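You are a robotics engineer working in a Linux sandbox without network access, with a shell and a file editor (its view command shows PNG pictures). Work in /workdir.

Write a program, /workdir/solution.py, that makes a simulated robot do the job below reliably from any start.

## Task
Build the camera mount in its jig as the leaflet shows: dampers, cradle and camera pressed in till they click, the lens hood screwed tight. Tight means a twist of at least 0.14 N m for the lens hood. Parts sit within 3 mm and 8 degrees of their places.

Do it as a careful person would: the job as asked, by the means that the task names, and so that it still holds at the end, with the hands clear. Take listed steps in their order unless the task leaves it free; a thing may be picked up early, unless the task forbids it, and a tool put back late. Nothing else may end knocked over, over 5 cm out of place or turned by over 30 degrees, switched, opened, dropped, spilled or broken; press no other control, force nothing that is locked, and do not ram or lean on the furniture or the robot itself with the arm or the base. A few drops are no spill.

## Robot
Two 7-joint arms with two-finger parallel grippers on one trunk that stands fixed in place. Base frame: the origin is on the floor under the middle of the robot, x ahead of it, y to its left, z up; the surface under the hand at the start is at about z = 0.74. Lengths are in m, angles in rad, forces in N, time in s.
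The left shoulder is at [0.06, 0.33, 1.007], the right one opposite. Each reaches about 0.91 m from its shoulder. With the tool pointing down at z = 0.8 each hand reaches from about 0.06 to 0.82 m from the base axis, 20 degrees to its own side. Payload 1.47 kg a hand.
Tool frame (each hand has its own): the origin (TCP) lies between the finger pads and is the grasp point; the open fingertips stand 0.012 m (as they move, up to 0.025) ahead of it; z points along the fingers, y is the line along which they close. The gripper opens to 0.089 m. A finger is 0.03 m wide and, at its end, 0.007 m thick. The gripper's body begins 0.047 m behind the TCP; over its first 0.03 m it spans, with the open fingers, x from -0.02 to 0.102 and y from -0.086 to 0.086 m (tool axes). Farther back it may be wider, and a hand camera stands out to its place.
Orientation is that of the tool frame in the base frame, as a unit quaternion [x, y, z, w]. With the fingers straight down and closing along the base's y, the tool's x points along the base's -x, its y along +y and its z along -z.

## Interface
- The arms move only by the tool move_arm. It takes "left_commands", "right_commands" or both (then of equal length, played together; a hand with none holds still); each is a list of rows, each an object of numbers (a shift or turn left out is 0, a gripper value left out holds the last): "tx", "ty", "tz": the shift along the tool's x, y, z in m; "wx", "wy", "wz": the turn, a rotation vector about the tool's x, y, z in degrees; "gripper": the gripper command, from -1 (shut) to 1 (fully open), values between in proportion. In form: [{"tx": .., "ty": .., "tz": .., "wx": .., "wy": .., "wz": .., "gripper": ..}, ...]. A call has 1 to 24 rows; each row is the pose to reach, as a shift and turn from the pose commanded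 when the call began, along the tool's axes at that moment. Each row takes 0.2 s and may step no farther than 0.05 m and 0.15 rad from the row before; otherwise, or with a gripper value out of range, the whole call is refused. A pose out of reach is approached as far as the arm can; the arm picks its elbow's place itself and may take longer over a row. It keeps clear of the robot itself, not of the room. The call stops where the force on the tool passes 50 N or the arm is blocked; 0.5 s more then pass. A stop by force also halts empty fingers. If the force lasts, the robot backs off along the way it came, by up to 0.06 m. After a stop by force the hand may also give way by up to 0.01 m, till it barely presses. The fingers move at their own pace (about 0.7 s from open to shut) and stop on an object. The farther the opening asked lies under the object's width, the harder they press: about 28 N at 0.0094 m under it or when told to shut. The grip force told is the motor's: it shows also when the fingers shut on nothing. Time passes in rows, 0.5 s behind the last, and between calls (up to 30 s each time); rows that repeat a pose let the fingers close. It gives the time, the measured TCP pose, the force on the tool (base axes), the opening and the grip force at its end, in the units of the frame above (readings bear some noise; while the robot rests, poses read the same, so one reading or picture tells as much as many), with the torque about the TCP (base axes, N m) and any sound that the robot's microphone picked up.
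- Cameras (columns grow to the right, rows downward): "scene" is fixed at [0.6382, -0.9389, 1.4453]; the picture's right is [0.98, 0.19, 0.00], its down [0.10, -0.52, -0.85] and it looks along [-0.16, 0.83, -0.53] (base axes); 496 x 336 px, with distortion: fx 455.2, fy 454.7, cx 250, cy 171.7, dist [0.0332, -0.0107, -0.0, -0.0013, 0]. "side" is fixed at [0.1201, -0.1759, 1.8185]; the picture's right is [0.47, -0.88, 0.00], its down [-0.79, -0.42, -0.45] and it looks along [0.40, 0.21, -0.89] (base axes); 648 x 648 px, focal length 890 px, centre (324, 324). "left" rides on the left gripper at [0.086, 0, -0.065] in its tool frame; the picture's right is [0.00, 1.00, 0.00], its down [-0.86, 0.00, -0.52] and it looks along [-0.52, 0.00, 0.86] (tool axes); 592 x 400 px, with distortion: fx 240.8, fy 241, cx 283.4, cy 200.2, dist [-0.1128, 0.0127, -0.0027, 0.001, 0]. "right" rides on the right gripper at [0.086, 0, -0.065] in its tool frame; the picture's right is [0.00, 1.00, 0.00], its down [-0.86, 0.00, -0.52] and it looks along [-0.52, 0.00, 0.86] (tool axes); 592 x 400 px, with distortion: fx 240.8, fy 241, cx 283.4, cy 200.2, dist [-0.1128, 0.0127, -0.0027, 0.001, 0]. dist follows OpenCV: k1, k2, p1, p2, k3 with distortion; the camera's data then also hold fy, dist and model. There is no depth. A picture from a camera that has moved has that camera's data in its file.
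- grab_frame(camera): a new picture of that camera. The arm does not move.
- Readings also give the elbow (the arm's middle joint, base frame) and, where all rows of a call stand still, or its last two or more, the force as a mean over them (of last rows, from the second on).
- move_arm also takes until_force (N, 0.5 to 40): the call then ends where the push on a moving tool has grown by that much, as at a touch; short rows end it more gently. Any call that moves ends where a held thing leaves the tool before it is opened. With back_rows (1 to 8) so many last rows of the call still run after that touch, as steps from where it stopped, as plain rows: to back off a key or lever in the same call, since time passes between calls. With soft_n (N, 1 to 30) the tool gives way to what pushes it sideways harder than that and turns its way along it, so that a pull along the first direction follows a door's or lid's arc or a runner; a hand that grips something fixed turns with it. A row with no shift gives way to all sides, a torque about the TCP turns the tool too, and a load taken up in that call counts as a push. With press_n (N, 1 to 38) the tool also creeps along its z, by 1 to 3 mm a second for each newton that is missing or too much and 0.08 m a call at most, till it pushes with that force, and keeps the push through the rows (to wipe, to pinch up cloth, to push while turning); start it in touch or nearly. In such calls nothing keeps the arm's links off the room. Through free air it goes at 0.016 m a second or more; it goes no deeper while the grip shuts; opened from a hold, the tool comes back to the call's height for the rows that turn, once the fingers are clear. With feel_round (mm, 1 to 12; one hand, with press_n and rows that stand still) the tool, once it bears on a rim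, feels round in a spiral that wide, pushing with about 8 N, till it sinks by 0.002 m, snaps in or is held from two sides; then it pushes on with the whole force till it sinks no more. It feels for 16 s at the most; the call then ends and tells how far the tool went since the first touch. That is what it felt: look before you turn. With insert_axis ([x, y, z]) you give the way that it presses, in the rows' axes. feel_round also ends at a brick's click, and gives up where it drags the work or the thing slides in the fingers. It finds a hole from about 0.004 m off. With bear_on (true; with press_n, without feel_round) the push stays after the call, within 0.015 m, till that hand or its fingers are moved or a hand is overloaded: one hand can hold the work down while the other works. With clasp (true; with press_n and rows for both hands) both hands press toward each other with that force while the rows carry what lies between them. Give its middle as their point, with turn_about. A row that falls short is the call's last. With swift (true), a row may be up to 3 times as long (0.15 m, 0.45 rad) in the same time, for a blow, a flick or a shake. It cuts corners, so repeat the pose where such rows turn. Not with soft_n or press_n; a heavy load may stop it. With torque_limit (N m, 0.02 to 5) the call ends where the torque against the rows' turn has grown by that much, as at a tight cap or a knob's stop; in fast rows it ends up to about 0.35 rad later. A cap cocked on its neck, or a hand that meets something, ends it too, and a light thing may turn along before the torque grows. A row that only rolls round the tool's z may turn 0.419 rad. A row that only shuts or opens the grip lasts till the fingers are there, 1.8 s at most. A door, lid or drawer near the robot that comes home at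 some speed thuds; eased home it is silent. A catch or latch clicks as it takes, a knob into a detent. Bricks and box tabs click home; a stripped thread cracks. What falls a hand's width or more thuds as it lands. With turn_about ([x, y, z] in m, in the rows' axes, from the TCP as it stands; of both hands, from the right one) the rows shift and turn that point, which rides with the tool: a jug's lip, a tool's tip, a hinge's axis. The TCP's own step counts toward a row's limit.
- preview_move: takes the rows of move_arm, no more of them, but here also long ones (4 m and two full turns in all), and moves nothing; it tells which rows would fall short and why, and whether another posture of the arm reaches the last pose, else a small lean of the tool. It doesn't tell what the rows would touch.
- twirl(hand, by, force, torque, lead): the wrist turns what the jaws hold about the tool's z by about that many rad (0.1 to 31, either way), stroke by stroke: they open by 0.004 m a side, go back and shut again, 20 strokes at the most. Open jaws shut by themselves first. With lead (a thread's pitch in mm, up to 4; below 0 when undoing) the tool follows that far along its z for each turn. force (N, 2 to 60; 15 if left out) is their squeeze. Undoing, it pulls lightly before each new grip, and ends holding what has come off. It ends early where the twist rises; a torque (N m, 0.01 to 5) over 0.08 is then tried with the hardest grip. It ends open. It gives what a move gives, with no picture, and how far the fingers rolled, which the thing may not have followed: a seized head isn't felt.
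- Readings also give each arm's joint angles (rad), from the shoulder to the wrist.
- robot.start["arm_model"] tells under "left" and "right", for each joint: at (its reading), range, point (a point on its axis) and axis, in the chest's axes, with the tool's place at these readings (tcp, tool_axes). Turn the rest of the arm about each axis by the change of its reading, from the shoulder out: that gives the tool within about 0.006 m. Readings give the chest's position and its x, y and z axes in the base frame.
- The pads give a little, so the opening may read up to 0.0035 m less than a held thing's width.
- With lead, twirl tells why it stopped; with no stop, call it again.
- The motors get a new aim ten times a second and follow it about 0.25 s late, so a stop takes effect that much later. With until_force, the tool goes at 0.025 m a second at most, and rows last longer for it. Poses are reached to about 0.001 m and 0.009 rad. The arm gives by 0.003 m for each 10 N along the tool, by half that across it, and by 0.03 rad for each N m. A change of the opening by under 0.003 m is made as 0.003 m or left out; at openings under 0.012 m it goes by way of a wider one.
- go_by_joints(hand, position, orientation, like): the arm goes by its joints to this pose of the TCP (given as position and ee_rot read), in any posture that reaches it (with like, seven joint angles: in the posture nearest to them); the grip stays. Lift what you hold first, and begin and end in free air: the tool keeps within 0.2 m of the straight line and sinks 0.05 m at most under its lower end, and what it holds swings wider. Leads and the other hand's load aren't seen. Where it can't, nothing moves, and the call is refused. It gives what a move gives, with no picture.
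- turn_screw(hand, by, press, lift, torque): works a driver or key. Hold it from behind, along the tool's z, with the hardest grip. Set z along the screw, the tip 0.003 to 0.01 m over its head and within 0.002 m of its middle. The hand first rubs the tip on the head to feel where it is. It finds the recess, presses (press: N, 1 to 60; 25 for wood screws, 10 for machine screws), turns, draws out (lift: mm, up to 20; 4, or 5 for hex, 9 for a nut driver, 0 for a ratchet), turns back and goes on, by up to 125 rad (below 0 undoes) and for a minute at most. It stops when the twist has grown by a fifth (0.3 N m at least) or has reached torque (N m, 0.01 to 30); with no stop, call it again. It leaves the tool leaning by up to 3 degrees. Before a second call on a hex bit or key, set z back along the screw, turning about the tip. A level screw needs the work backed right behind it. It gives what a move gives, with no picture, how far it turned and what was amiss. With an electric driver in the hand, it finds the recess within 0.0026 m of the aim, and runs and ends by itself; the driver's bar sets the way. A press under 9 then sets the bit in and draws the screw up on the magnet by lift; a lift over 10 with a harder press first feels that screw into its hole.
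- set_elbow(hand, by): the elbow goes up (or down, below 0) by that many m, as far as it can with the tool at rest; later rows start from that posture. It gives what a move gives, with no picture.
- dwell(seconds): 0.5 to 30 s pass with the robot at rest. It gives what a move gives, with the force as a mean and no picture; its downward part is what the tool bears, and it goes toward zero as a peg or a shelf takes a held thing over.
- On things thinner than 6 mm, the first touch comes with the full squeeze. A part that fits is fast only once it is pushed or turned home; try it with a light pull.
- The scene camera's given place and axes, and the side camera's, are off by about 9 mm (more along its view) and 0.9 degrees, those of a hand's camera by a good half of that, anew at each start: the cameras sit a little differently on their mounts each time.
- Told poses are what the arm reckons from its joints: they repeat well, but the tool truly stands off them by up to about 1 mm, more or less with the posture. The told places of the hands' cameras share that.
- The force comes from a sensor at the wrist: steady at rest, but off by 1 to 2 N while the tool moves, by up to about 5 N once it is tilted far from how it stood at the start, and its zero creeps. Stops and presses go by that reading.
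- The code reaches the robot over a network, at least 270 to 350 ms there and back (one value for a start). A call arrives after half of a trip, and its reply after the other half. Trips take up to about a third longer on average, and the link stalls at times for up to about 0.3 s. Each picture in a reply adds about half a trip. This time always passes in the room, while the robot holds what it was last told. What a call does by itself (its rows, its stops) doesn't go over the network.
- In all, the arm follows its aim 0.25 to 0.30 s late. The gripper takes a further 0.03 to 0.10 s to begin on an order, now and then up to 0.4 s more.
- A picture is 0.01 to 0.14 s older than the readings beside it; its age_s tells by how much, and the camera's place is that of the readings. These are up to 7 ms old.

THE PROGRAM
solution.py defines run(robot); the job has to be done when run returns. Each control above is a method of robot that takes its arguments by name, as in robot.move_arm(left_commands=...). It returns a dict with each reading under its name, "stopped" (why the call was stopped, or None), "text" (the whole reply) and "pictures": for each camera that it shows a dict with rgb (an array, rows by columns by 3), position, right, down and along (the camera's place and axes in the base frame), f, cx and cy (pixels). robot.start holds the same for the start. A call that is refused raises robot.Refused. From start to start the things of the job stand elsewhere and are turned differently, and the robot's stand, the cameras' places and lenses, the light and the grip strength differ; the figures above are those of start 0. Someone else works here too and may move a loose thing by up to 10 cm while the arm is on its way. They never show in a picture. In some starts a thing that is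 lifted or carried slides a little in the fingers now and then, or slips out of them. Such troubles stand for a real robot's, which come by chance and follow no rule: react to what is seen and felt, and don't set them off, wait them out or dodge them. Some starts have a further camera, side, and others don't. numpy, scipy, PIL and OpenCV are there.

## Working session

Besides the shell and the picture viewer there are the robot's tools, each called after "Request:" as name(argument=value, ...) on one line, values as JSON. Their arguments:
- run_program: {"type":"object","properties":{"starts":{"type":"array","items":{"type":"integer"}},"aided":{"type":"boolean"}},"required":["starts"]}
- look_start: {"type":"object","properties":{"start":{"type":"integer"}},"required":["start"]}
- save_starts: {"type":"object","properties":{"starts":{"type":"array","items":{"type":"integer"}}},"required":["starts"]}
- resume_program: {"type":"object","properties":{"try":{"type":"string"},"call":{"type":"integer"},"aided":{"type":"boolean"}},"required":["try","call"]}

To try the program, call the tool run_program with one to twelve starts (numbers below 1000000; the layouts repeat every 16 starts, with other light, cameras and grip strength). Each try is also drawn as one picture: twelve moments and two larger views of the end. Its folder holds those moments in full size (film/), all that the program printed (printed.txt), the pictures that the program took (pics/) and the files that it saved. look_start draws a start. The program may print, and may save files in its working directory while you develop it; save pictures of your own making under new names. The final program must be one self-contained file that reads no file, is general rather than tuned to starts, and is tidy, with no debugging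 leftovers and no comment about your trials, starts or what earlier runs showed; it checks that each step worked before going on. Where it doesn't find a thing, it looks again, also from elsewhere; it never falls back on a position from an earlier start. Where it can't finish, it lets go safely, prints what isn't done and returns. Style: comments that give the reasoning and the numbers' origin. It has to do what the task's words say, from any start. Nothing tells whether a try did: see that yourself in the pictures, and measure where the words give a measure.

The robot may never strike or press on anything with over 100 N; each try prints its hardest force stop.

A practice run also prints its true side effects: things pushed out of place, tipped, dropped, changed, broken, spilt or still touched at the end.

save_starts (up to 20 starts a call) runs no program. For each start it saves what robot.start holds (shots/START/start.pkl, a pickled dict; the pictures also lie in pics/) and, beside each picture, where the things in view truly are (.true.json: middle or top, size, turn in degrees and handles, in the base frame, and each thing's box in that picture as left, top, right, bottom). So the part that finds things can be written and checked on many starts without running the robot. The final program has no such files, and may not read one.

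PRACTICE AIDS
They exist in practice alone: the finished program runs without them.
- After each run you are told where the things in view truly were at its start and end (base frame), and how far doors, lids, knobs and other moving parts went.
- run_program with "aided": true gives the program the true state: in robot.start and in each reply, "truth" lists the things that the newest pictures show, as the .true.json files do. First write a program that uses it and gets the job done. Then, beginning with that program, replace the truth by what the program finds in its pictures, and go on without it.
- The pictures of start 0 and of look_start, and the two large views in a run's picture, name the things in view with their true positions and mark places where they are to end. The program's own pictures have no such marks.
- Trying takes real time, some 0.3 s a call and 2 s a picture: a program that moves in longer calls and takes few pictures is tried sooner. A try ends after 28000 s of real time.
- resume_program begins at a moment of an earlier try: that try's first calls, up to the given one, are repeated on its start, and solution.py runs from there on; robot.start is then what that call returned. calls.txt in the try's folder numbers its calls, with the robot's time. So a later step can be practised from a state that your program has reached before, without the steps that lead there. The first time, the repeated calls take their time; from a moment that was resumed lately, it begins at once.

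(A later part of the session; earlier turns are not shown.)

```bash
cd /workdir; cat dev/p0_head.py dev/p1_arm.py
```

```text
"""Build the mapping-camera mount in its jig: four dampers, cradle, camera, lens hood.

Each hand camera is first calibrated on the hanger plate.  Every part is then found by
colour and shape, measured by fitting its model to close pictures, gripped with a grasp
that is checked for reach and clearance, measured again in the hand, and pressed home
(or screwed tight) under force control.  Lengths are in m, forces in N, angles in degrees
unless they are joint angles; poses are 4 x 4 matrices in the base frame.
"""
import functools
import itertools
from dataclasses import dataclass, replace

import cv2
import numpy as np
from scipy import ndimage
from scipy.spatial.transform import Rotation

MM = 0.001
UP = np.array([0.0, 0.0, 1.0])
SIDE = {"left": 1, "right": -1}
OTHER = {"left": "right", "right": "left"}


class Setback(Exception):
    """A step went wrong in a way that looking again and retrying may mend."""


# ---------------------------------------------------------------- poses

def pose(position=(0, 0, 0), rotation=np.eye(3)):
    T = np.eye(4)
    T[:3, :3], T[:3, 3] = rotation, position
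    return T


def inv(T):
    return pose(-T[:3, :3].T @ T[:3, 3], T[:3, :3].T)


def apply(T, points):
    return np.asarray(points) @ T[:3, :3].T + T[:3, 3]


def moved(T, pieces):
    return [apply(T, piece) for piece in pieces]


def shifted(T, by):
    return pose(T[:3, 3] + by, T[:3, :3])


def unit(v):
    return v / np.maximum(np.linalg.norm(v, axis=-1, keepdims=True), 1e-12)


def rot(vector):
    """Rotation matrix of a rotation vector in rad."""
    return cv2.Rodrigues(np.array(vector, float))[0]


def rotvec(R):
    return Rotation.from_matrix(R).as_rotvec()


def about(axis, degrees):
    return rot(np.radians(degrees) * np.eye(3)["xyz".index(axis)])


def swing(a, b):
    """The least rotation that takes the unit vector a to b."""
    axis = np.cross(a, b)
    if np.linalg.norm(axis) < 1e-9:
        axis = np.cross(a, np.eye(3)[np.argmin(np.abs(a))])
    return rot(unit(axis) * np.arccos(np.clip(a @ b, -1, 1)))


def angle(a, b):
    return np.degrees(np.arccos(np.clip(unit(a) @ unit(b), -1, 1)))


def near(A, B, distance, degrees):
    miss = inv(A) @ B
    return np.linalg.norm(miss[:3, 3]) < distance and np.linalg.norm(rotvec(miss[:3, :3])) < np.radians(degrees)


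def wrap(degrees, period=360):
    return (degrees + period / 2) % period - period / 2


DOWN = np.diag([-1.0, 1.0, -1.0])   # fingers down, closing along y, hand camera toward the robot


def attitude(yaw, pitch=0):
    """The tool pointing down, turned by yaw and pitched about its closing line (> 0: camera side up)."""
    return about("z", yaw) @ DOWN @ about("y", pitch)


def yaw_and_lean(R):
    """Split a tool orientation into a yaw and the lean (rotation vector) that rides with it."""
    level = swing(R[:, 2], -UP) @ R @ DOWN
    yaw = np.degrees(np.arctan2(level[1, 0], level[0, 0]))
    return yaw, rotvec(about("z", -yaw) @ R @ DOWN)


def between(A, B, turn, s):
    """The pose a share s of the way from A to B, with the yaw changing by `turn` in all."""
    (yaw, lean_a), (_, lean_b) = yaw_and_lean(A[:3, :3]), yaw_and_lean(B[:3, :3])
    R = about("z", yaw + s * turn) @ rot(lean_a + s * (lean_b - lean_a)) @ DOWN
    return pose(A[:3, 3] + s * (B[:3, 3] - A[:3, 3]), R)


# ---------------------------------------------------------------- the arms

FULL_GAP = 0.0888


def fingertip(gap):
    """How far the fingertips stand ahead of the TCP: 12 mm open, 25 mm at most.

    They swing on links 55 mm long, which stand parallel to the tool at a gap of 18 mm.
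    """
    return np.sqrt(0.055 ** 2 - (gap / 2 - 0.009) ** 2) - 0.030


def camera_pose(picture):
    axes = np.array([picture[key] for key in ("right", "down", "along")]).T
    return pose(picture["position"], Rotation.from_matrix(axes).as_matrix())


class Arm:
    """One arm: its kinematics, its readings and its moves."""

    def __init__(self, robot, name):
        self.robot, self.name, self.side = robot, name, SIDE[name]
        self.reply = robot.start
        model, chest = robot.start["arm_model"][name], np.array(robot.start["chest position"])
        self.q0 = np.array(model["at"])
        self.points = np.array(model["point"]) + chest
        self.axes = unit(np.array(model["axis"]))
        self.tool0 = pose(model["tcp"] + chest, Rotation.from_matrix(np.array(model["tool_axes"]).T).as_matrix())
        self.shoulder = self.points[0]
        self.clicked = self.popped = False      # whether a part was heard to click in, or to pop out
        self.told_mount = inv(self.tool) @ camera_pose(robot.start["pictures"][name])
        self.mount = self.told_mount    # the camera's place on the hand, till it is calibrated
        self.table_colour = None
        self.parked = False
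        self.load = None                # the part in the fingers

    # -- readings

    def read(self, key):
        return np.array(self.reply[f"{self.name}_{key}"], float)

    @property
    def tool(self):
        return pose(self.read("position"), Rotation.from_quat(self.read("ee_rot")).as_matrix())

    @property
    def joints(self):
        return self.read("joint angles")

    @property
    def gap(self):
        return float(self.read("finger_gap"))

    @property
    def force(self):
        return self.read("mean force" if f"{self.name}_mean force" in self.reply else "wrist_force")

    # -- kinematics

    def forward(self, q):
        """The tool's pose and each joint's point and axis at the joint angles q."""
        R, t = np.eye(3), np.zeros(3)
        points, axes = np.empty((7, 3)), np.empty((7, 3))
        for i, change in enumerate(q - self.q0):
            points[i], axes[i] = R @ self.points[i] + t, R @ self.axes[i]
            R = R @ rot(self.axes[i] * change)
            t = points[i] - R @ self.points[i]
        return pose(t, R) @ self.tool0, points, axes

    def jacobian(self, q):
        T, points, axes = self.forward(q)
        return T, np.vstack([np.cross(axes, T[:3, 3] - points).T, axes.T])

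    def bearing(self, T):
        return np.degrees(np.arctan2(T[1, 3] - self.shoulder[1], T[0, 3] - self.shoulder[0]))

    def roll(self, T):
        """How far the hand is turned from having its camera on the far side, where joint 7 reads 0."""
        return wrap(yaw_and_lean(T[:3, :3])[0] - self.bearing(T) - 180)

    def stretch(self, T):
        """From the shoulder to the wrist, which lies 0.247 behind the TCP; the straight arm has 0.724."""
        return np.linalg.norm(T[:3, 3] - 0.247 * T[:3, 2] - self.shoulder)

    def strain(self, T):
        """A cost for rolling the hand far, stretching the arm and reaching across the chest."""
        return (abs(self.roll(T)) / 90 + max(0, self.stretch(T) - 0.68) / 0.015
                + max(0, -self.side * self.bearing(T) - 35) / 10)

    def posture(self, T):
        """Joint angles that reach T with the elbow straight up (joint 3 at 0), or None.

        The bounds keep 7 mm short of the stretched arm (joint 4), away from the straight
        wrist (joint 6) and 0.2 rad inside the roll's range: at that limit the arm would
        swing its elbow far round, toward the robot itself.
        """
        if self.stretch(T) > 0.72:
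            return None
        q = np.r_[-self.side * np.radians(self.bearing(T)), 0.5, 0, 1.6, 0, 1.1, self.side * np.radians(self.roll(T))]
        free = [0, 1, 3, 4, 5, 6]
        for _ in range(25):
            now, J = self.jacobian(q)
            miss = np.r_[T[:3, 3] - now[:3, 3], rotvec(T[:3, :3] @ now[:3, :3].T)]
            if np.abs(miss).max() < 2e-4:
                q[6] = (q[6] + np.pi) % (2 * np.pi) - np.pi
                easy = 0.65 < q[3] < 2.75 and abs(q[4]) < 1.9 and 0.35 < q[5] < 2.7 and abs(q[6]) < 2.85
                return q if easy else None
            J = J[:, free]
            step = np.linalg.solve(J.T @ J + 1e-5 * np.eye(6), J.T @ miss)
            q[free] += step / max(1, np.abs(step).max() / 0.4)
        return None

    def turn_between(self, A, roll, B):
        """The change of yaw from A (reached with joint 7 at `roll`) to B that stays within its range."""
        q = self.posture(B)
        change = wrap(yaw_and_lean(B[:3, :3])[0] - yaw_and_lean(A[:3, :3])[0])
        if q is None:
            return change
        wanted = self.side * np.degrees(q[6] - roll) + self.bearing(B) - self.bearing(A)
        return wanted + wrap(change - wanted)

    def viewpoint(self, target, yaw, pitch, distance, above, aside=0.0):
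        """The tool pose that puts a target `distance` from the camera, `above` (degrees) and `aside` off its axis."""
        R = attitude(yaw, pitch)
        return pose(target - R @ apply(self.mount, about("x", above) @ [aside, 0, distance]), R)

    # -- moves

    def call(self, control, **arguments):
        self.reply = getattr(self.robot, control)(**arguments)
        self.parked = False
        self.clicked |= "snap" in str(self.reply.get("heard"))
        self.popped |= "pop" in str(self.reply.get("heard"))
        return self.reply["stopped"]

    def unhindered(self, stopped, expected=None):
        if stopped and not (expected and expected in stopped):
            raise Setback(f"the {self.name} arm was stopped ({stopped})")

    def rows(self, steps, **options):
        """Play poses that are given relative to the commanded pose; returns why the call stopped."""
        rows = [dict(zip(("tx", "ty", "tz", "wx", "wy", "wz"),
                         map(float, np.r_[S[:3, 3], np.degrees(rotvec(S[:3, :3]))]))) for S in steps]
        return self.call("move_arm", **{self.name + "_commands": rows}, **options)

    def nudge(self, by, step=2 * MM, **options):
        """Shift the commanded pose (base axes), whatever load bends the arm at the moment."""
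        by = self.tool[:3, :3].T @ by
        n = int(np.clip(np.ceil(np.linalg.norm(by) / step), 1, 22))
        return self.rows([pose(by * min(i / n, 1)) for i in range(1, n + 3)], **options)

    def feel(self, by, step=2 * MM):
        """Shift slowly and stop at a touch (3.5 N: the moving sensor errs by 2); tells whether there was one."""
        stopped = self.nudge(by, step, until_force=3.5)
        self.unhindered(stopped, "as was asked")
        return bool(stopped)

    def line(self, goal, step=0.035):
        """Go straight to a pose through free air, easing in and out.

        An arm that starts out bent by a load misses by that bend, so it may take a second go.
        """
        for _ in range(2):
            start = origin = self.tool
            turn = self.turn_between(start, self.joints[6], goal)
            lean = np.linalg.norm(yaw_and_lean(goal[:3, :3])[1] - yaw_and_lean(start[:3, :3])[1])
            # Rows may step 0.05 m and 0.15 rad; a call holds 24 rows and here stays under half a turn.
            n = 1 + int(max(np.linalg.norm(goal[:3, 3] - start[:3, 3]) / step, (abs(np.radians(turn)) + lean) / 0.14))
            shares = np.cumsum(np.r_[0.5, np.ones(n - 1), 0.5]) / n
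            for part in np.array_split(shares, len(shares) // 21 + 1):
                path = [between(start, goal, turn, s) for s in part]
                self.unhindered(self.rows([inv(origin) @ T for T in path]))
                origin = path[-1]
            if near(self.tool, goal, 6 * MM, 3.5):
                return
        raise Setback(f"the {self.name} arm fell short of its goal")

    def settle(self, goal):
        """Make up a small miss.  The joints move in steps worth about 1 mm, so less than 0.7 mm is let be."""
        for _ in range(2):
            if not near(self.tool, goal, 0.7 * MM, 0.6):
                self.line(goal, 0.01)

    def grip(self, gap):
        """Open to that gap; 0 shuts with the full squeeze."""
        command = float(np.clip(2 * gap / FULL_GAP - 1, -1, 1))
        self.call("move_arm", **{self.name + "_commands": [{"gripper": command}]})

    def by_joints(self, goal):
        self.unhindered(self.call("go_by_joints", hand=self.name, position=goal[:3, 3].tolist(),
                                  orientation=Rotation.from_matrix(goal[:3, :3]).as_quat().tolist(),
                                  like=self.posture(goal).tolist()))

    def lift_elbow(self):
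        """The arm picks its elbow's place itself, and lets it sink bit by bit as the hand rolls to and fro.

        Joint 3 tells how far it has swung to the side; it is put back up from 65 degrees on.
        """
        if abs(np.sin(self.joints[2])) > 0.9:
            self.call("set_elbow", hand=self.name, by=0.2)

    def look(self):
        picture = self.robot.grab_frame(camera=self.name)["pictures"][self.name]
        return View(picture, self, camera_pose(picture) @ inv(self.told_mount))
```

```bash
cd /workdir; cat dev/p1b_shapes.py dev/p2_view.py dev/p3_table.py
```

```text
# ---------------------------------------------------------------- shapes
# A solid is a list of convex pieces, each given by its corner points.  The sizes (in mm
# here) are measured from pictures; a part's frame has its origin in its middle, z up.

def prism(outline, low, high):
    return np.vstack([np.c_[outline, np.full(len(outline), z)] for z in (low, high)]) * MM


def slab(length, width, low, high, corner=0.0):
    turn = np.radians([q * 90 + a for q in range(4) for a in (np.linspace(0, 90, 6) if corner else [45])])
    way = np.c_[np.cos(turn), np.sin(turn)]
    signs = np.repeat([[1, 1], [-1, 1], [-1, -1], [1, -1]], len(turn) // 4, axis=0)
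    return prism(signs * [length / 2 - corner, width / 2 - corner] + corner * way, low, high)


def lathed(*profile):
    """A round piece from (radius, height) pairs."""
    turn = np.arange(32) * np.pi / 16
    return np.vstack([np.c_[r * np.cos(turn), r * np.sin(turn), np.full(32, z)] for r, z in profile]) * MM


BALL, COLLAR = -2.5, 7                  # heights of a damper's ball and of its upper collar's top
DAMPER = [lathed((3.2, -20), (3.2, -12)), lathed((7.3, -12), (7.3, -10)),
          lathed(*[(9.2 * np.cos(a), BALL + 9.5 * np.sin(a)) for a in np.linspace(-0.8, 0.8, 7)]),
          lathed((7.3, 5), (7.3, COLLAR)), lathed((3.5, COLLAR), (3.5, 14.5), (2, 19.5))]
CRADLE = [slab(108, 58, -6.5, -3.5, 7), slab(64, 46, -3.5, 6.5)]
BODY, BODY_TOP = [slab(57.6, 39.6, -26, 8)], [slab(57.6, 39.6, 7.9, 8)]
BARREL, NOSE, LENS = [lathed((17.3, 8), (17.3, 22))], [lathed((15, 22), (15, 26))], [lathed((12.4, 26))]
HOOD = [lathed((19.3, -9), (20.3, 9))]  # its shaded foot shows a little narrower than it is
PLATE = [slab(122, 78, -4, 0, 9)]       # its frame lies on its top face
CLAMPS = [slab(72, 100, -20, 2), slab(144, 56, -20, 2)]     # where the jig hides the plate's edge
JIG = CLAMPS + [slab(123, 79, -20, 0, 9), slab(171, 117, -26, -19.5)]       # with the plate in it
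PLATE_HEIGHT = 25.5 * MM
# The leaflet is a tent; its frame lies in the middle of its front foot, x pointing back.
LEAFLET = [np.array([(x, y, z) for y in (-210, 210) for x, z in ((0, 0), (128, 265), (189, 0))]) * MM]


def leaflet_steps(swell):
    """The leaflet as a stair of boxes, `swell` mm larger all round."""
    return [block((z * 128 / 265 - swell, 189 + swell), [(-210 - swell, 0), (210 + swell, z + 10 + swell),
                                                         (210 + swell, 0), (-210 - swell, z + 10 + swell)])
            for z in range(0, 265, 10)]


def block(xs, corners):
    return np.array([(x, y, z) for x in xs for y, z in corners]) * MM


def fingers(gap, swell=0.0):
    """Both fingers with their links in the tool frame, tips first, `swell` mm larger all round."""
    tip, half = fingertip(gap) / MM, gap / 2 / MM
    return [block((-15 - swell, 15 + swell),
                  [(side * (half + y), tip + z) for y, z in ((-swell, front + swell), (a + swell, front + swell),
                                                              (b + swell, back), (-swell, back))])
            for front, back, a, b in ((0, -18, 7.3, 7.3), (-18, -41, 8.2, 8.2), (-41, -52, 15, 20), (-52, -72, 27, 42))
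            for side in (-1, 1)]


# Behind the fingers: the linkage's root, the body with the wrist, the hand camera and its arm.
HAND = [block(xs, [(y, z) for y in (-half, half) for z in zs])
        for xs, half, zs in (((-20, 20), 62, (-58, -85)), ((-40, 40), 62, (-85, -160)), ((-62, 45), 45, (-140, -260)),
                             ((62, 106), 22, (-47, -95)), ((40, 106), 14, (-95, -175)))]


def skin(pieces, spacing):
    """Points all over the boxes that bound the pieces."""
    points = []
    for piece in pieces:
        ticks = [np.linspace(a, b, int((b - a) / spacing) + 2) for a, b in zip(piece.min(0), piece.max(0))]
        grid = np.stack(np.meshgrid(*ticks, indexing="ij"), -1)
        shell = np.ones(grid.shape[:3], bool)
        shell[1:-1, 1:-1, 1:-1] = False
        points.append(grid[shell])
    return np.vstack(points)


@functools.lru_cache
def hand_skin(gap_mm):
    return np.vstack([skin(fingers(gap_mm * MM), 4 * MM), skin(HAND, 9 * MM)])


# ---------------------------------------------------------------- pictures

def disc(radius):
    return cv2.getStructuringElement(cv2.MORPH_ELLIPSE, (2 * int(radius) + 1,) * 2)


class View:
    """A hand camera's picture, with its geometry and its colours told apart."""

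    def __init__(self, picture, arm, tool):
        self.arm, self.tool, self.gap = arm, tool, arm.gap
        self.focal, self.centre = np.array([picture["f"], picture["fy"]]), np.array([picture["cx"], picture["cy"]])
        self.dist = np.array(picture["dist"], float)
        self.size = np.array(picture["rgb"].shape[1::-1])
        self.maps = self.colour_maps(picture["rgb"].astype(np.float32))
        self.fingers = moved(self.tool, fingers(self.gap, 0.7))
        self.hand = self.mask(moved(self.tool, fingers(self.gap, 4)))
        self.hand[350:] = True          # the palm

    def colour_maps(self, rgb):
        """Maps that are near 0 on the table and near 1 on what they are named for.

        Colours are taken relative to the table's, which takes out exposure and colour cast.
        In ln(red / blue) the camera's body then reads 0.07, paper 0.11, the fixtures 0.17.
        """
        smooth = cv2.GaussianBlur(rgb, (0, 0), 1.0)
        above_fingers = smooth[:240:3, ::3].reshape(-1, 3) + 1
        if self.arm.table_colour is not None:
            ratio = above_fingers / self.arm.table_colour
            alike = (np.ptp(np.log(ratio), axis=1) < 0.05) & (ratio[:, 1] > 0.6)
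            above_fingers = above_fingers[alike] if alike.mean() > 0.1 else self.arm.table_colour[None]
        self.arm.table_colour = np.median(above_fingers, axis=0)
        r, g, b = np.moveaxis(rgb / self.arm.table_colour, 2, 0)
        warmth = np.log((smooth[..., 0] / self.arm.table_colour[0] + 0.03)
                        / (smooth[..., 2] / self.arm.table_colour[2] + 0.03))
        light = (r + g + b) / 3
        return {"blue": np.maximum(b - r, 0) / 0.68, "red": np.maximum(np.minimum(r - b, r + 2 * b - 3 * g), 0),
                "orange": np.maximum(np.minimum(r - b, 3 * (g - b)) - 0.1, 0), "dark": (1 - light) / 0.7,
                "light": light, "warmth": warmth, "pale": np.minimum(np.abs(warmth), 0.1) / 0.1}

    @property
    def camera(self):
        return self.tool @ self.arm.mount

    @property
    def eye(self):
        return self.camera[:3, 3]

    def pinhole(self, points):
        P = apply(inv(self.camera), points)
        return P[..., :2] / np.maximum(P[..., 2:], 1e-3)

    def project(self, points):
        """Pixels of points; those beyond the lens's field land far outside the picture."""
        x, y = np.moveaxis(self.pinhole(points), -1, 0)
        k1, k2, p1, p2, k3 = self.dist
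        r = np.minimum(x * x + y * y, 5)
        scale = 1 + r * (k1 + r * (k2 + r * k3))
        return self.centre + self.focal * np.stack([x * scale + 2 * p1 * x * y + p2 * (r + 2 * x * x),
                                                    y * scale + 2 * p2 * x * y + p1 * (r + 2 * y * y)], -1)

    def rays(self, pixels):
        """Unit directions of sight, in the base frame."""
        pixels = np.asarray(pixels, float)
        flat = cv2.undistortPointsIter(((pixels - self.centre) / self.focal).reshape(-1, 1, 2), np.eye(3), self.dist,
                                       None, None, (cv2.TERM_CRITERIA_COUNT, 25, 0)).reshape(-1, 2)
        return unit(np.c_[flat, np.ones(len(flat))] @ self.camera[:3, :3].T).reshape(pixels.shape[:-1] + (3,))

    def inside(self, pixels, margin=3):
        return ((pixels > margin) & (pixels < self.size - 1 - margin)).all(-1)

    @staticmethod
    def sample(image, pixels, order=1):
        return ndimage.map_coordinates(image, [pixels[..., 1], pixels[..., 0]], order=order, mode="nearest")

    def hulls(self, pieces):
        """For each convex piece, the corners that bound it in this view, in order, and their pinhole coordinates.

        What lies behind the camera, or less than 20 mm before it, is cut off.
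        """
        for piece in pieces:
            depth = apply(inv(self.camera), piece)[:, 2:] - 0.02
            front = depth[:, 0] > 0
            if front.any():
                a, b = piece[front][:, None], depth[front][:, None]
                cuts = a + (piece[~front] - a) * b / (b - depth[~front])
                piece = np.vstack([piece[front], cuts.reshape(-1, 3)])
                flat = self.pinhole(piece)
                order = cv2.convexHull(flat.astype(np.float32), returnPoints=False)[:, 0]
                yield piece[order], flat[order]

    def covers(self, pieces, points, margin=0.0):
        """Which points lie, in the picture, within any of the pieces or `margin` pixels round them."""
        flat, covered = self.pinhole(points), np.zeros(np.shape(points)[:-1], bool)
        for _, corners in self.hulls(pieces):
            outward = unit(np.roll(corners, -1, 0) - corners) @ [[0, -1], [1, 0]]
            covered |= (flat @ outward.T - (corners * outward).sum(1)).max(-1) < margin / self.focal[0]
        return covered

    def mask(self, pieces, margin=0):
        """The pixels that the pieces fill, and `margin` more round them."""
        filled = np.zeros(self.size[::-1], np.uint8)
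        for corners, _ in self.hulls(pieces):
            # Straight edges are bent by the lens, so each is drawn in eight parts.
            rim = np.linspace(corners, np.roll(corners, -1, 0), 8, endpoint=False, axis=1).reshape(-1, 3)
            cv2.fillPoly(filled, [np.clip(np.round(self.project(rim)), -3e4, 3e4).astype(np.int32)], 1)
        return cv2.dilate(filled, disc(margin)) > 0

    def pixel(self, level):
        """The size in mm of a pixel on that level."""
        return (self.eye[2] - level) / self.focal[0] / MM

    def tallest(self, level):
        """For each pixel, how tall (mm) a thing of its colour can be.

        Those are the fixtures, the hood, a damper or the cradle, and the camera.  The blur drops
        thin fringes of mixed colour and narrow shadows, which would pass for the camera's grey and black.
        """
        warmth, light, tall = self.maps["warmth"], self.maps["light"], np.zeros(self.size[::-1], np.float32)
        grey = ((warmth > 0.045) & (warmth < 0.125)) | ((light < 0.46) & (np.abs(warmth) < 0.35))
        for height, blur, mask in ((14, 1, warmth > 0.06), (19, 0.3, self.maps["orange"] > 0.3),
                                   (41, 0.3, (self.maps["red"] > 0.3) | (self.maps["blue"] > 0.35)),
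                                   (53, 3.5 / self.pixel(level), grey)):
            mask = (cv2.GaussianBlur(mask.astype(np.float32), (0, 0), blur) > 0.6).astype(np.uint8)
            tall[cv2.morphologyEx(mask, cv2.MORPH_CLOSE, disc(2.5 * blur)) > 0] = height
        return tall

    def outline(self, pieces, hiding=()):
        """Points every 2 pixels along a solid's outline, with their pixels and outward normals there."""
        points, tangents = [np.empty((0, 3))], [np.empty((0, 3))]
        for i, (corners, flat) in enumerate(self.hulls(pieces)):
            steps = np.roll(corners, -1, 0) - corners
            lengths = np.minimum(np.linalg.norm(np.roll(flat, -1, 0) - flat, axis=1) * self.focal[0], 2000)
            along = np.interp(np.arange(1, lengths.sum(), 2), np.r_[0, np.cumsum(lengths)], np.arange(len(flat) + 1))
            side = along.astype(int)
            spots = corners[side] + steps[side] * (along - side)[:, None]
            free = ~self.covers(pieces[:i] + pieces[i + 1:], spots, 0.5) & ~self.covers(hiding, spots, 2)
            points.append(spots[free])
            tangents.append(unit(steps[side][free]))
        points, tangents = np.vstack(points), np.vstack(tangents)
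        seen = self.inside(self.project(points))
        points, pixels = points[seen], self.project(points[seen])
        return points, pixels, unit(self.project(points + 0.1 * MM * tangents[seen]) - pixels) @ [[0, -1], [1, 0]]

    def edges(self, name, pixels, normals, reach):
        """How far along each normal the map falls most steeply, and that slope (per pixel)."""
        t = np.arange(-reach - 2, reach + 2.1, 0.5)
        profile = self.sample(self.maps[name], pixels[:, None] + t[:, None] * normals[:, None])
        slope = -2 * ndimage.gaussian_filter1d(profile, 1.5, axis=1, order=1)
        best = 4 + (slope * np.exp(-0.3 * (t / reach) ** 2))[:, 4:-4].argmax(1)
        a, b, c = (slope[np.arange(len(best)), best + k] for k in (-1, 0, 1))
        return t[best] + 0.5 * np.clip((a - c) / np.minimum(2 * (a - 2 * b + c), -1e-9), -1, 1), b


def fit(layers, views, T, spread, axes=np.eye(3), reach=8, calibrate=False):
    """Move a model from the pose T till its outlines lie on the edges in the pictures.

    Each layer is (map's name, pieces, pieces that hide them).  `spread` is how far off T may
    be: three shifts (mm) and three turns (degrees) about `axes`; edges are sought `reach`
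    pixels far.  With `calibrate`, the camera's place on the hand is fitted too, helped by
    the fingertips' outlines.  Returns the pose and the share of the outline that lies
    within a pixel of an edge.
    """
    arm, mount = views[0].arm, views[0].arm.mount
    # After the pose: the blur's pull on all edges (pixels), the mount, the fingers' play (pixels).
    sigma = np.r_[np.multiply(spread[:3], MM), np.radians(spread[3:]), 0.2, [6 * MM] * 3, [0.01] * 3, 2.0]
    x = np.zeros(14 if calibrate else 7)

    def placed(x):
        change = x * sigma[:len(x)]
        if calibrate:
            arm.mount = mount @ pose(change[7:10], rot(change[10:13]))
        return pose(T[:3, 3] + axes @ change[:3], rot(axes @ change[3:6]) @ T[:3, :3])

    def misses(x):
        P, result = placed(x), []
        for view, on_model, points, found, normals in marks:
            pixels = view.project(apply(P, points) if on_model else points)
            if not on_model:
                pixels[:, 0] += np.sign(pixels[:, 0] - view.centre[0]) * x[13] * sigma[13]
            result.append(((pixels - found) * normals).sum(1) + x[6] * sigma[6])
        return np.concatenate(result)

    for span in (reach, reach * 0.7, reach * 0.4 + 1, 2.5, 2):
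        P, marks, total = placed(x), [], 0
        for view in views:
            outlines = [(True, name, moved(P, pieces), moved(P, hiding) + view.fingers)
                        for name, pieces, hiding in layers]
            if calibrate and span <= 6:
                hand = moved(view.tool @ pose([0, 0, -1.4 * MM]), fingers(view.gap + 1.3 * MM))
                outlines.append((False, "dark", hand[:2], hand[2:]))
            for on_model, name, pieces, hiding in outlines:
                points, pixels, normals = view.outline(pieces, hiding)
                offset, slope = view.edges(name, pixels, normals, span)
                found, clear = pixels + offset[:, None] * normals, slope > 0.04
                points = apply(inv(P), points) if on_model else points
                marks.append((view, on_model, points[clear], found[clear], normals[clear]))
                total += len(points)
        for _ in range(3):
            r = misses(x)
            if len(r) < 6:
                return placed(0 * x), 0.0
            J = np.array([(misses(x + 1e-3 * step) - r) / 1e-3 for step in np.eye(len(x))]).T
            # Neighbouring points err alike: a view counts as 20 readings good to 0.3 pixels.
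            weight = 20 * len(views) / len(r) / 0.3 ** 2 / (1 + (r / (0.5 * span)) ** 2) ** 2
            x = x - np.linalg.solve(J.T @ (J * weight[:, None]) + np.eye(len(x)), J.T @ (weight * r) + x)
    return placed(x), float((np.abs(misses(x)) < 1).sum() / total)


# ---------------------------------------------------------------- the table

CELL = 2 * MM
GRID = np.stack(np.meshgrid(np.arange(0.27, 1.13, CELL), np.arange(-0.56, 0.56, CELL), indexing="ij"), -1)


def cell_of(points):
    index = np.round((np.asarray(points)[..., :2] - GRID[0, 0]) / CELL).astype(int)
    return np.clip(index, 0, np.array(GRID.shape[:2]) - 1)


def paint(chart, piece, value):
    return cv2.fillConvexPoly(chart, cv2.convexHull(cell_of(piece)[:, ::-1].astype(np.int32)), value)


def charts(views, images, unseen, height, cells=GRID):
    """One image of each view laid on a level plane, masked where that view shows nothing of use."""
    points, layers = np.dstack([cells, np.full(cells.shape[:2], height)]), []
    for view, image, blind in zip(views, images, unseen):
        pixels = view.project(points)
        layers.append(np.ma.array(view.sample(image, pixels, 0),
                                  mask=~view.inside(pixels) | view.sample(view.hand | blind, pixels, 0)))
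    return np.ma.stack(layers)


class Table:
    """How high things stand over the table, and what room that leaves a hand."""

    MARGINS = (2, 4, 6, 9, 12)          # mm

    def __init__(self):
        self.level = 0.74               # as the robot's sheet has it, till the plate is measured
        self.top = np.ones(GRID.shape[:2], bool)                # where the table is
        self.loose = np.zeros(GRID.shape[:2], np.float32)       # heights in mm, from pictures
        self.set_solids([])

    def chart(self, views, name, height, hiding=()):
        """The mean of a map over the views, laid on the plane at that height over the table."""
        return charts(views, [view.maps[name] for view in views], [view.mask(hiding, 4) for view in views],
                      self.level + height).mean(0)

    def find_top(self, views):
        """The table top is what the largest stretch of its colour spans."""
        bare = ndimage.binary_opening((self.chart(views, "pale", 0) < 0.5).filled(False), iterations=3)
        labels, count = ndimage.label(bare)
        if not count:
            raise Setback("the table was not found")
        largest = labels == 1 + np.bincount(labels.ravel())[1:].argmax()
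        self.top = ndimage.binary_erosion(paint(np.zeros_like(self.loose), GRID[largest], 1))

    def find_rectangle(self, views, name, height, hiding, inner, outer, yaws):
        """The pose at which a map is highest within `inner` against the rest of `outer`.

        Both rectangles are given as (from x, to x, half y).  A true match stands out by 0.5 or more.
        """
        image = np.clip(self.chart(views, name, height, hiding).filled(0), 0, 1) * self.top
        n = int(np.hypot(np.abs(outer[:2]).max(), outer[2]) / CELL)
        offsets, found, best = np.moveaxis(np.mgrid[-n:n + 1, -n:n + 1], 0, -1) * CELL, None, 0.35
        for yaw in yaws:
            x, y = np.moveaxis(offsets @ about("z", yaw)[:2, :2], -1, 0)
            core, whole = ((x > a) & (x < b) & (np.abs(y) < half) for a, b, half in (inner, outer))
            rim = whole & ~core
            match = cv2.filter2D(image, -1, core / core.sum() - rim / rim.sum(), borderType=cv2.BORDER_CONSTANT)
            if match.max() > best:
                spot = GRID.reshape(-1, 2)[match.argmax()]
                found, best = pose(np.r_[spot, self.level + height], about("z", yaw)), match.max()
        if found is None:
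            raise Setback("the leaflet or the plate was not found")
        return found

    def set_solids(self, pieces):
        """Enter the things whose shape and place are known."""
        self.solid = np.zeros_like(self.loose)
        for piece in sorted(pieces, key=lambda piece: piece[:, 2].max()):
            paint(self.solid, piece, (piece[:, 2].max() - self.level) / MM)
        self.swell()

    def swell(self):
        self.heights = np.maximum(self.loose, self.solid)
        swollen = [cv2.dilate(self.heights, disc(margin * MM / CELL + 0.5)) for margin in self.MARGINS]
        self.swollen = [np.where(h > 0, self.level + (h + margin) * MM, 0) for h, margin in zip(swollen, self.MARGINS)]

    def note(self, views, known, centre=None, without=()):
        """Carve the loose things' heights from views: a spot is taken if all see a thing there that may be so tall.

        One view can only clear a spot, and where the `known` solids hide it from all, it stays
        as it was.  `without` is the part to be picked; what it stands on ends under it.
        """
        window = np.s_[:, :] if centre is None else tuple(np.s_[max(i - 90, 0):i + 90] for i in cell_of(centre))
        unseen = [view.mask(known, 3) for view in views]
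        images = [np.where(view.mask(without, 4), 99, view.tallest(self.level)) for view in views]
        old, new = self.loose[window], 0
        for height in (3, 13, 18, 26, 33, 40, 46, 52):
            tall = charts(views, images, unseen, self.level + height * MM, GRID[window])
            taken = ((tall.min(0) >= height) & (tall.min(0) < 99)).filled(True)
            witnesses = (tall < 99).filled(False).sum(0)
            new = np.where(taken & ((witnesses > 1) | (old > height)), height + 1, new)
        self.loose[window] = ndimage.grey_opening(new, size=(2, 2))
        if without:
            corners = np.vstack(without)
            under = cv2.dilate(paint(np.zeros_like(self.loose), corners, 1), disc(1)) > 0
            self.loose[under] = np.minimum(self.loose[under], max(0, (corners[:, 2].min() - self.level) // MM))
        self.swell()

    def enter(self, pieces):
        """Enter a loose part that was put, or left, at a known place."""
        corners = np.vstack(pieces)
        paint(self.loose, corners, (corners[:, 2].max() - self.level) / MM)
        self.swell()

    def room(self, points):
        """The margin in mm (12 at most) that points keep from all things; 0 if under 2, or if they touch the table."""
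        if points[:, 2].min() < self.level + 1.2 * MM:
            return 0
        index, room = tuple(cell_of(points).T), 0
        for margin, tops in zip(self.MARGINS, self.swollen):
            if (points[:, 2] < tops[index]).any():
                break
            room = margin
        return room

    def clearance(self):
        """For each cell, how far off the nearest thing or edge is."""
        return ndimage.distance_transform_edt(self.top & (self.heights == 0)) * CELL

    def bulky_things(self):
        """The middles of the loose things that are over 30 mm tall and, unlike a damper, as broad."""
        labels, count = ndimage.label(ndimage.binary_opening(self.loose > 30, disc(0.014 / CELL)))
        return [np.r_[GRID[labels == i + 1].mean(0), self.level + 0.02] for i in range(count)]
```

```bash
cd /workdir; cat dev/p4_parts.py
```

```text
# ---------------------------------------------------------------- the parts

@dataclass(eq=False)
class Grasp:
    tool: np.ndarray                    # the tool's pose in the part's frame
    gap: float                          # what the shut fingers read
    opening: float
    cost: float
    use: str                            # "fit": it can be fitted so; "pass": handed over; "shift": only moved


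def grasp(R, height, gap, slack, cost, use, across=0.0, depth=0.0):
    """A grasp with the part's axis at `height` lying `depth` behind the fingertips and `across` off their middle.

    R is the tool's orientation; the fingers open `slack` wider than the part.  All in mm.
    """
    on_pads = [across * MM, 0, fingertip(gap * MM) - depth * MM]
    return Grasp(pose(UP * height * MM - R @ on_pads, R), gap * MM, (gap + slack) * MM, cost, use)


def corner_drop(pitch):
    """How much lower (mm) than its middle the corner of a pitched fingertip, 30 mm wide, lies."""
    return 15 * abs(np.sin(np.radians(pitch)))


@dataclass(eq=False)
class Kind:
    name: str
    colour: str                         # the map in which it is sought
    area: tuple                         # least and most of that colour which it shows, mm2
    patch: float                        # height of that patch's middle in the part's frame, mm
    layers: list                        # for fit()
    solid: list
    turn: int                           # it is the same when turned about its z by this
    rests: list                         # orientations to try in a fit
    grasps: list
    sure: float                         # a fit with a smaller share of its outline on edges is not it
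    seats: list                         # its places in the plate's frame
    lead_in: float                      # how far over its seat it first meets its counterpart
    push: float                         # the most that it is pushed with: half again what it takes to click
    fallen: "Kind" = None               # how it is measured on its side, if that takes other rests or layers

    @property
    def turns(self):
        return [pose(rotation=about("z", yaw)) for yaw in range(0, 360, self.turn)]


def upright(step=180):
    return [about("z", yaw) for yaw in range(0, 180, step)]


def on_its_side(step, axes="y"):
    return [about("z", yaw) @ about(axis, 90) for axis in axes for yaw in range(0, 360, step)]


UPTURNED = about("x", 180)


# A standing damper is held by its upper stem with the fingertips 2 mm over the collar, which then
# takes the push.  A lying one is held by the ball, 9.5 mm off the pads' middle so that the stem
# stands free for the other hand; where that leaves no room, anyhow, to lay it in the open first.
DAMPER_GRASPS = (
    [grasp(attitude(0, pitch), COLLAR + 2 + 6.4 * np.tan(np.radians(abs(pitch))), 7, 17, abs(pitch) / 8, "fit")
     for pitch in (0, 10, -10, 20, -20, 30, -30)]
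    + [grasp(attitude(0, side * 90 + tilt), BALL, 17.8, 12, cost, "pass" if across > 0 else "shift",
             side * across, depth)
       for side in (1, -1) for across in (9.5, 0, -9.5)
       for tilt, depth, cost in ((0, 6, 0), (0, 3.5, 3), (12, 4, 3), (-12, 4, 3), (25, 4, 5), (-25, 4, 5))]
    + [grasp(attitude(0, 90) @ about("z", 90), 0, 39, 12, cost, "shift", across, depth)
       for across in (0, 9.5, -9.5) for depth, cost in ((6, 6), (3.5, 9))])
# The cradle is held across its pocket, the fingertips 2 mm over the flange.  Held along it, the
# fingers would be in the way of the dampers' stems, so that is only good for moving it.
CRADLE_GRASPS = [grasp(attitude(yaw, pitch), -1.5 + corner_drop(pitch), gap, 13, abs(pitch) / 4 + yaw / 30,
                       "shift" if yaw or abs(pitch) > 16 else "fit")
                 for yaw, gap in ((0, 45.1), (90, 63.1)) for pitch in (0, 8, -8, 16, -16, 25, -25)]
# The camera is held across its body, the fingertips 6 mm over where the cradle's walls will be.
CAMERA_GRASPS = [grasp(attitude(yaw, pitch), -10 + corner_drop(pitch), gap, 14, abs(pitch) / 6 + yaw / 90, "fit")
                 for yaw, gap in ((0, 40), (90, 58)) for pitch in (0, 10, -10, 20, -20, 30, -30, 38, -38, 45, -45)]
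# The hood is held with the fingertips 3.5 mm over the table; an upturned one goes through both hands.
HOOD_GRASPS = ([grasp(attitude(0, pitch), -5.5 + corner_drop(pitch), 40.4, 14, abs(pitch) / 5, "fit")
                for pitch in (0, 12, -12, 22, -22, 32, -32)]
               + [grasp(attitude(0, 180 + pitch), 5.5 - corner_drop(pitch), 40.4, 14, abs(pitch) / 5, "pass")
                  for pitch in (0, 15, -15)])


def seats(height, spots=((0, 0),)):
    return [pose(np.array([x, y, height]) * MM) for x, y in spots]


DAMPERS = Kind("damper", "blue", (130, 700), BALL, [("blue", DAMPER, [])], DAMPER, 15,
               upright() + on_its_side(30), DAMPER_GRASPS, 0.75,
               seats(12, itertools.product((43, -43), (19, -19))), 8 * MM, 25)
CRADLES = Kind("cradle", "red", (2500, 9000), -3.5, [("red", CRADLE, [])], CRADLE, 180,
               upright(15), CRADLE_GRASPS, 0.7, seats(25.5), 13 * MM, 36)
CAMERAS = Kind("camera", "dark", (550, 2000), 18,
               [("dark", LENS, []), ("dark", BARREL, NOSE), ("pale", BODY, BARREL + NOSE),
                ("light", BODY_TOP, BARREL + NOSE)], BODY + BARREL + NOSE, 180,
               upright(15), CAMERA_GRASPS, 0.5, seats(48), 10 * MM, 35)
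HOODS = Kind("lens hood", "orange", (300, 2000), 0, [("orange", HOOD, [])], HOOD, 15,
             upright() + [UPTURNED], HOOD_GRASPS, 0.6, seats(81), 2 * MM, 3)
CAMERAS.fallen = replace(CAMERAS, patch=-9, rests=on_its_side(20, "xy"), layers=[("pale", BODY, BARREL + NOSE)])
HOODS.fallen = replace(HOODS, rests=on_its_side(30))
KINDS = (DAMPERS, CRADLES, CAMERAS, HOODS)      # in the leaflet's order


def patches(kind, view, level, known):
    """Lines of sight to the patches of a kind's colour and size that show whole and are no known thing."""
    mask = (view.maps[kind.colour] > (0.72 if kind is CAMERAS else 0.4)).astype(np.uint8)
    if kind is CAMERAS:                 # bridge the bright ring round the lens; drop holes and the plate's rim
        mask[np.abs(view.maps["warmth"]) > 0.35] = 0
        pixel = view.pixel(level + 30 * MM)
        mask = cv2.morphologyEx(mask, cv2.MORPH_CLOSE, disc(2.5 / pixel + 1))
        mask = cv2.morphologyEx(mask, cv2.MORPH_OPEN, disc(8 / pixel))
    count, labels, stats, _ = cv2.connectedComponentsWithStats(mask)
    cut = set(labels[view.hand]) | set(labels[[0, -1]].ravel()) | set(labels[:, [0, -1]].ravel())
    rays = []
    for label in set(np.flatnonzero(stats[:, cv2.CC_STAT_AREA] > 15)) - cut - {0}:
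        rim = cv2.convexHull(np.argwhere(labels == label)[:, ::-1].astype(np.int32))[:, 0]
        sight = view.rays(rim)
        if len(rim) < 3 or sight[:, 2].max() > -0.2:
            continue
        moments = cv2.moments(((level + 20 * MM - view.eye[2]) * sight[:, :2] / sight[:, 2:] / MM).astype(np.float32))
        if not moments["m00"]:
            continue
        ray = unit(np.array([moments["m10"] / moments["m00"] * MM, moments["m01"] / moments["m00"] * MM,
                             level + 20 * MM - view.eye[2]]))
        area = moments["m00"] * -ray[2]
        if kind.area[0] < area < kind.area[1] * 1.6 and not view.covers(known, view.eye + ray * 0.1):
            rays.append(ray)
    return rays


def sightings(kind, views, level, known):
    """The points in which lines of sight to a kind's patches meet, those that most views agree on first."""
    lines = [(view.eye, ray) for view in views for ray in patches(kind, view, level, known)]
    tolerance = (3 + np.sqrt(kind.area[0]) / 5) * MM
    found = []
    while len(lines) > 1:
        eyes, rays = (np.array(column) for column in zip(*lines))
        across = np.eye(3) - rays[:, :, None] * rays[:, None]
        options = []
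        for i, j in itertools.combinations(range(len(lines)), 2):
            if angle(rays[i], rays[j]) > 10 and np.linalg.norm(eyes[i] - eyes[j]) > 0.02:
                point = np.linalg.solve(across[i] + across[j], across[i] @ eyes[i] + across[j] @ eyes[j])
                agree = np.linalg.norm(np.einsum("nij,nj->ni", across, point - eyes), axis=1) < tolerance
                if agree[i] and agree[j] and -0.01 < point[2] - level < 0.13:
                    options.append((agree.sum() - (point[2] - level), agree))    # of equals, the lower one
        if not options:
            break
        agree = max(options, key=lambda option: option[0])[1]
        found.append(np.linalg.solve(across[agree].sum(0), np.einsum("nij,nj->i", across[agree], eyes[agree])))
        lines = [line for line, used in zip(lines, agree) if not used]
    return found


def lowest(kind, P):
    return min(apply(P, piece)[:, 2].min() for piece in kind.solid)


def on_table(kind, spot, R, level):
    return pose(np.r_[spot[:2], level - lowest(kind, pose(rotation=R))], R)


def measure(kind, views, point, level):
    """The pose of the part whose patch lies at `point`, or None if it has not the part's shape.

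    It is taken to lie flat on the table unless a freer fit, which has more ways to err, is clearly better.
    """
    def best_fit(guesses, spread):
        best = None, 0
        for guess in guesses:
            if best[1] < 0.95:
                tried = fit(kind.layers, views, guess, spread, reach=14 if kind is CRADLES else 8)
                best = max(best, tried, key=lambda result: result[1])
        return best

    guesses = [pose(point - R[:, 2] * kind.patch * MM, R) for R in kind.rests]
    P, share = best_fit([on_table(kind, guess[:3, 3], guess[:3, :3], level) for guess in guesses],
                        (6, 6, 0.5, 0.01, 0.01, 15))
    if share < 0.85:
        free, free_share = best_fit(guesses, (6, 6, 5, 6, 6, 15))
        if free_share > share + 0.15 or share < kind.sure:
            P, share = free, free_share
    if share < kind.sure:
        return kind.fallen and measure(kind.fallen, views, point, level)
    return way_up(views, P) if kind is HOODS else barrel_end(views, P) if kind is CAMERAS.fallen else P


def barrel_end(views, P):
    """A fallen camera's pose with its black barrel at the right end of the body; None if neither end has one."""
    for guess in (P, P @ pose((0, 0, -18 * MM), UPTURNED)):
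        top = apply(guess, [UP * 17 * MM]) + UP * 17 * MM
        if min(view.sample(view.maps["dark"], view.project(top))[0] for view in views) > 0.75:
            return guess
    return None


def way_up(views, P):
    """A hood's pose with its mouth at the right end: inside, that shows a radius of 17.4 mm, its foot 16.3."""
    P = P if P[2, 2] > 0 else P @ pose(rotation=UPTURNED)
    beyond = []
    for view in views:
        _, pixels, normals = view.outline(moved(P, [lathed((16.8, 9))]), view.fingers)
        beyond += list(view.edges("dark", pixels, normals, 3)[0])
    return P if sum(beyond) >= 0 else P @ pose(rotation=UPTURNED)
```

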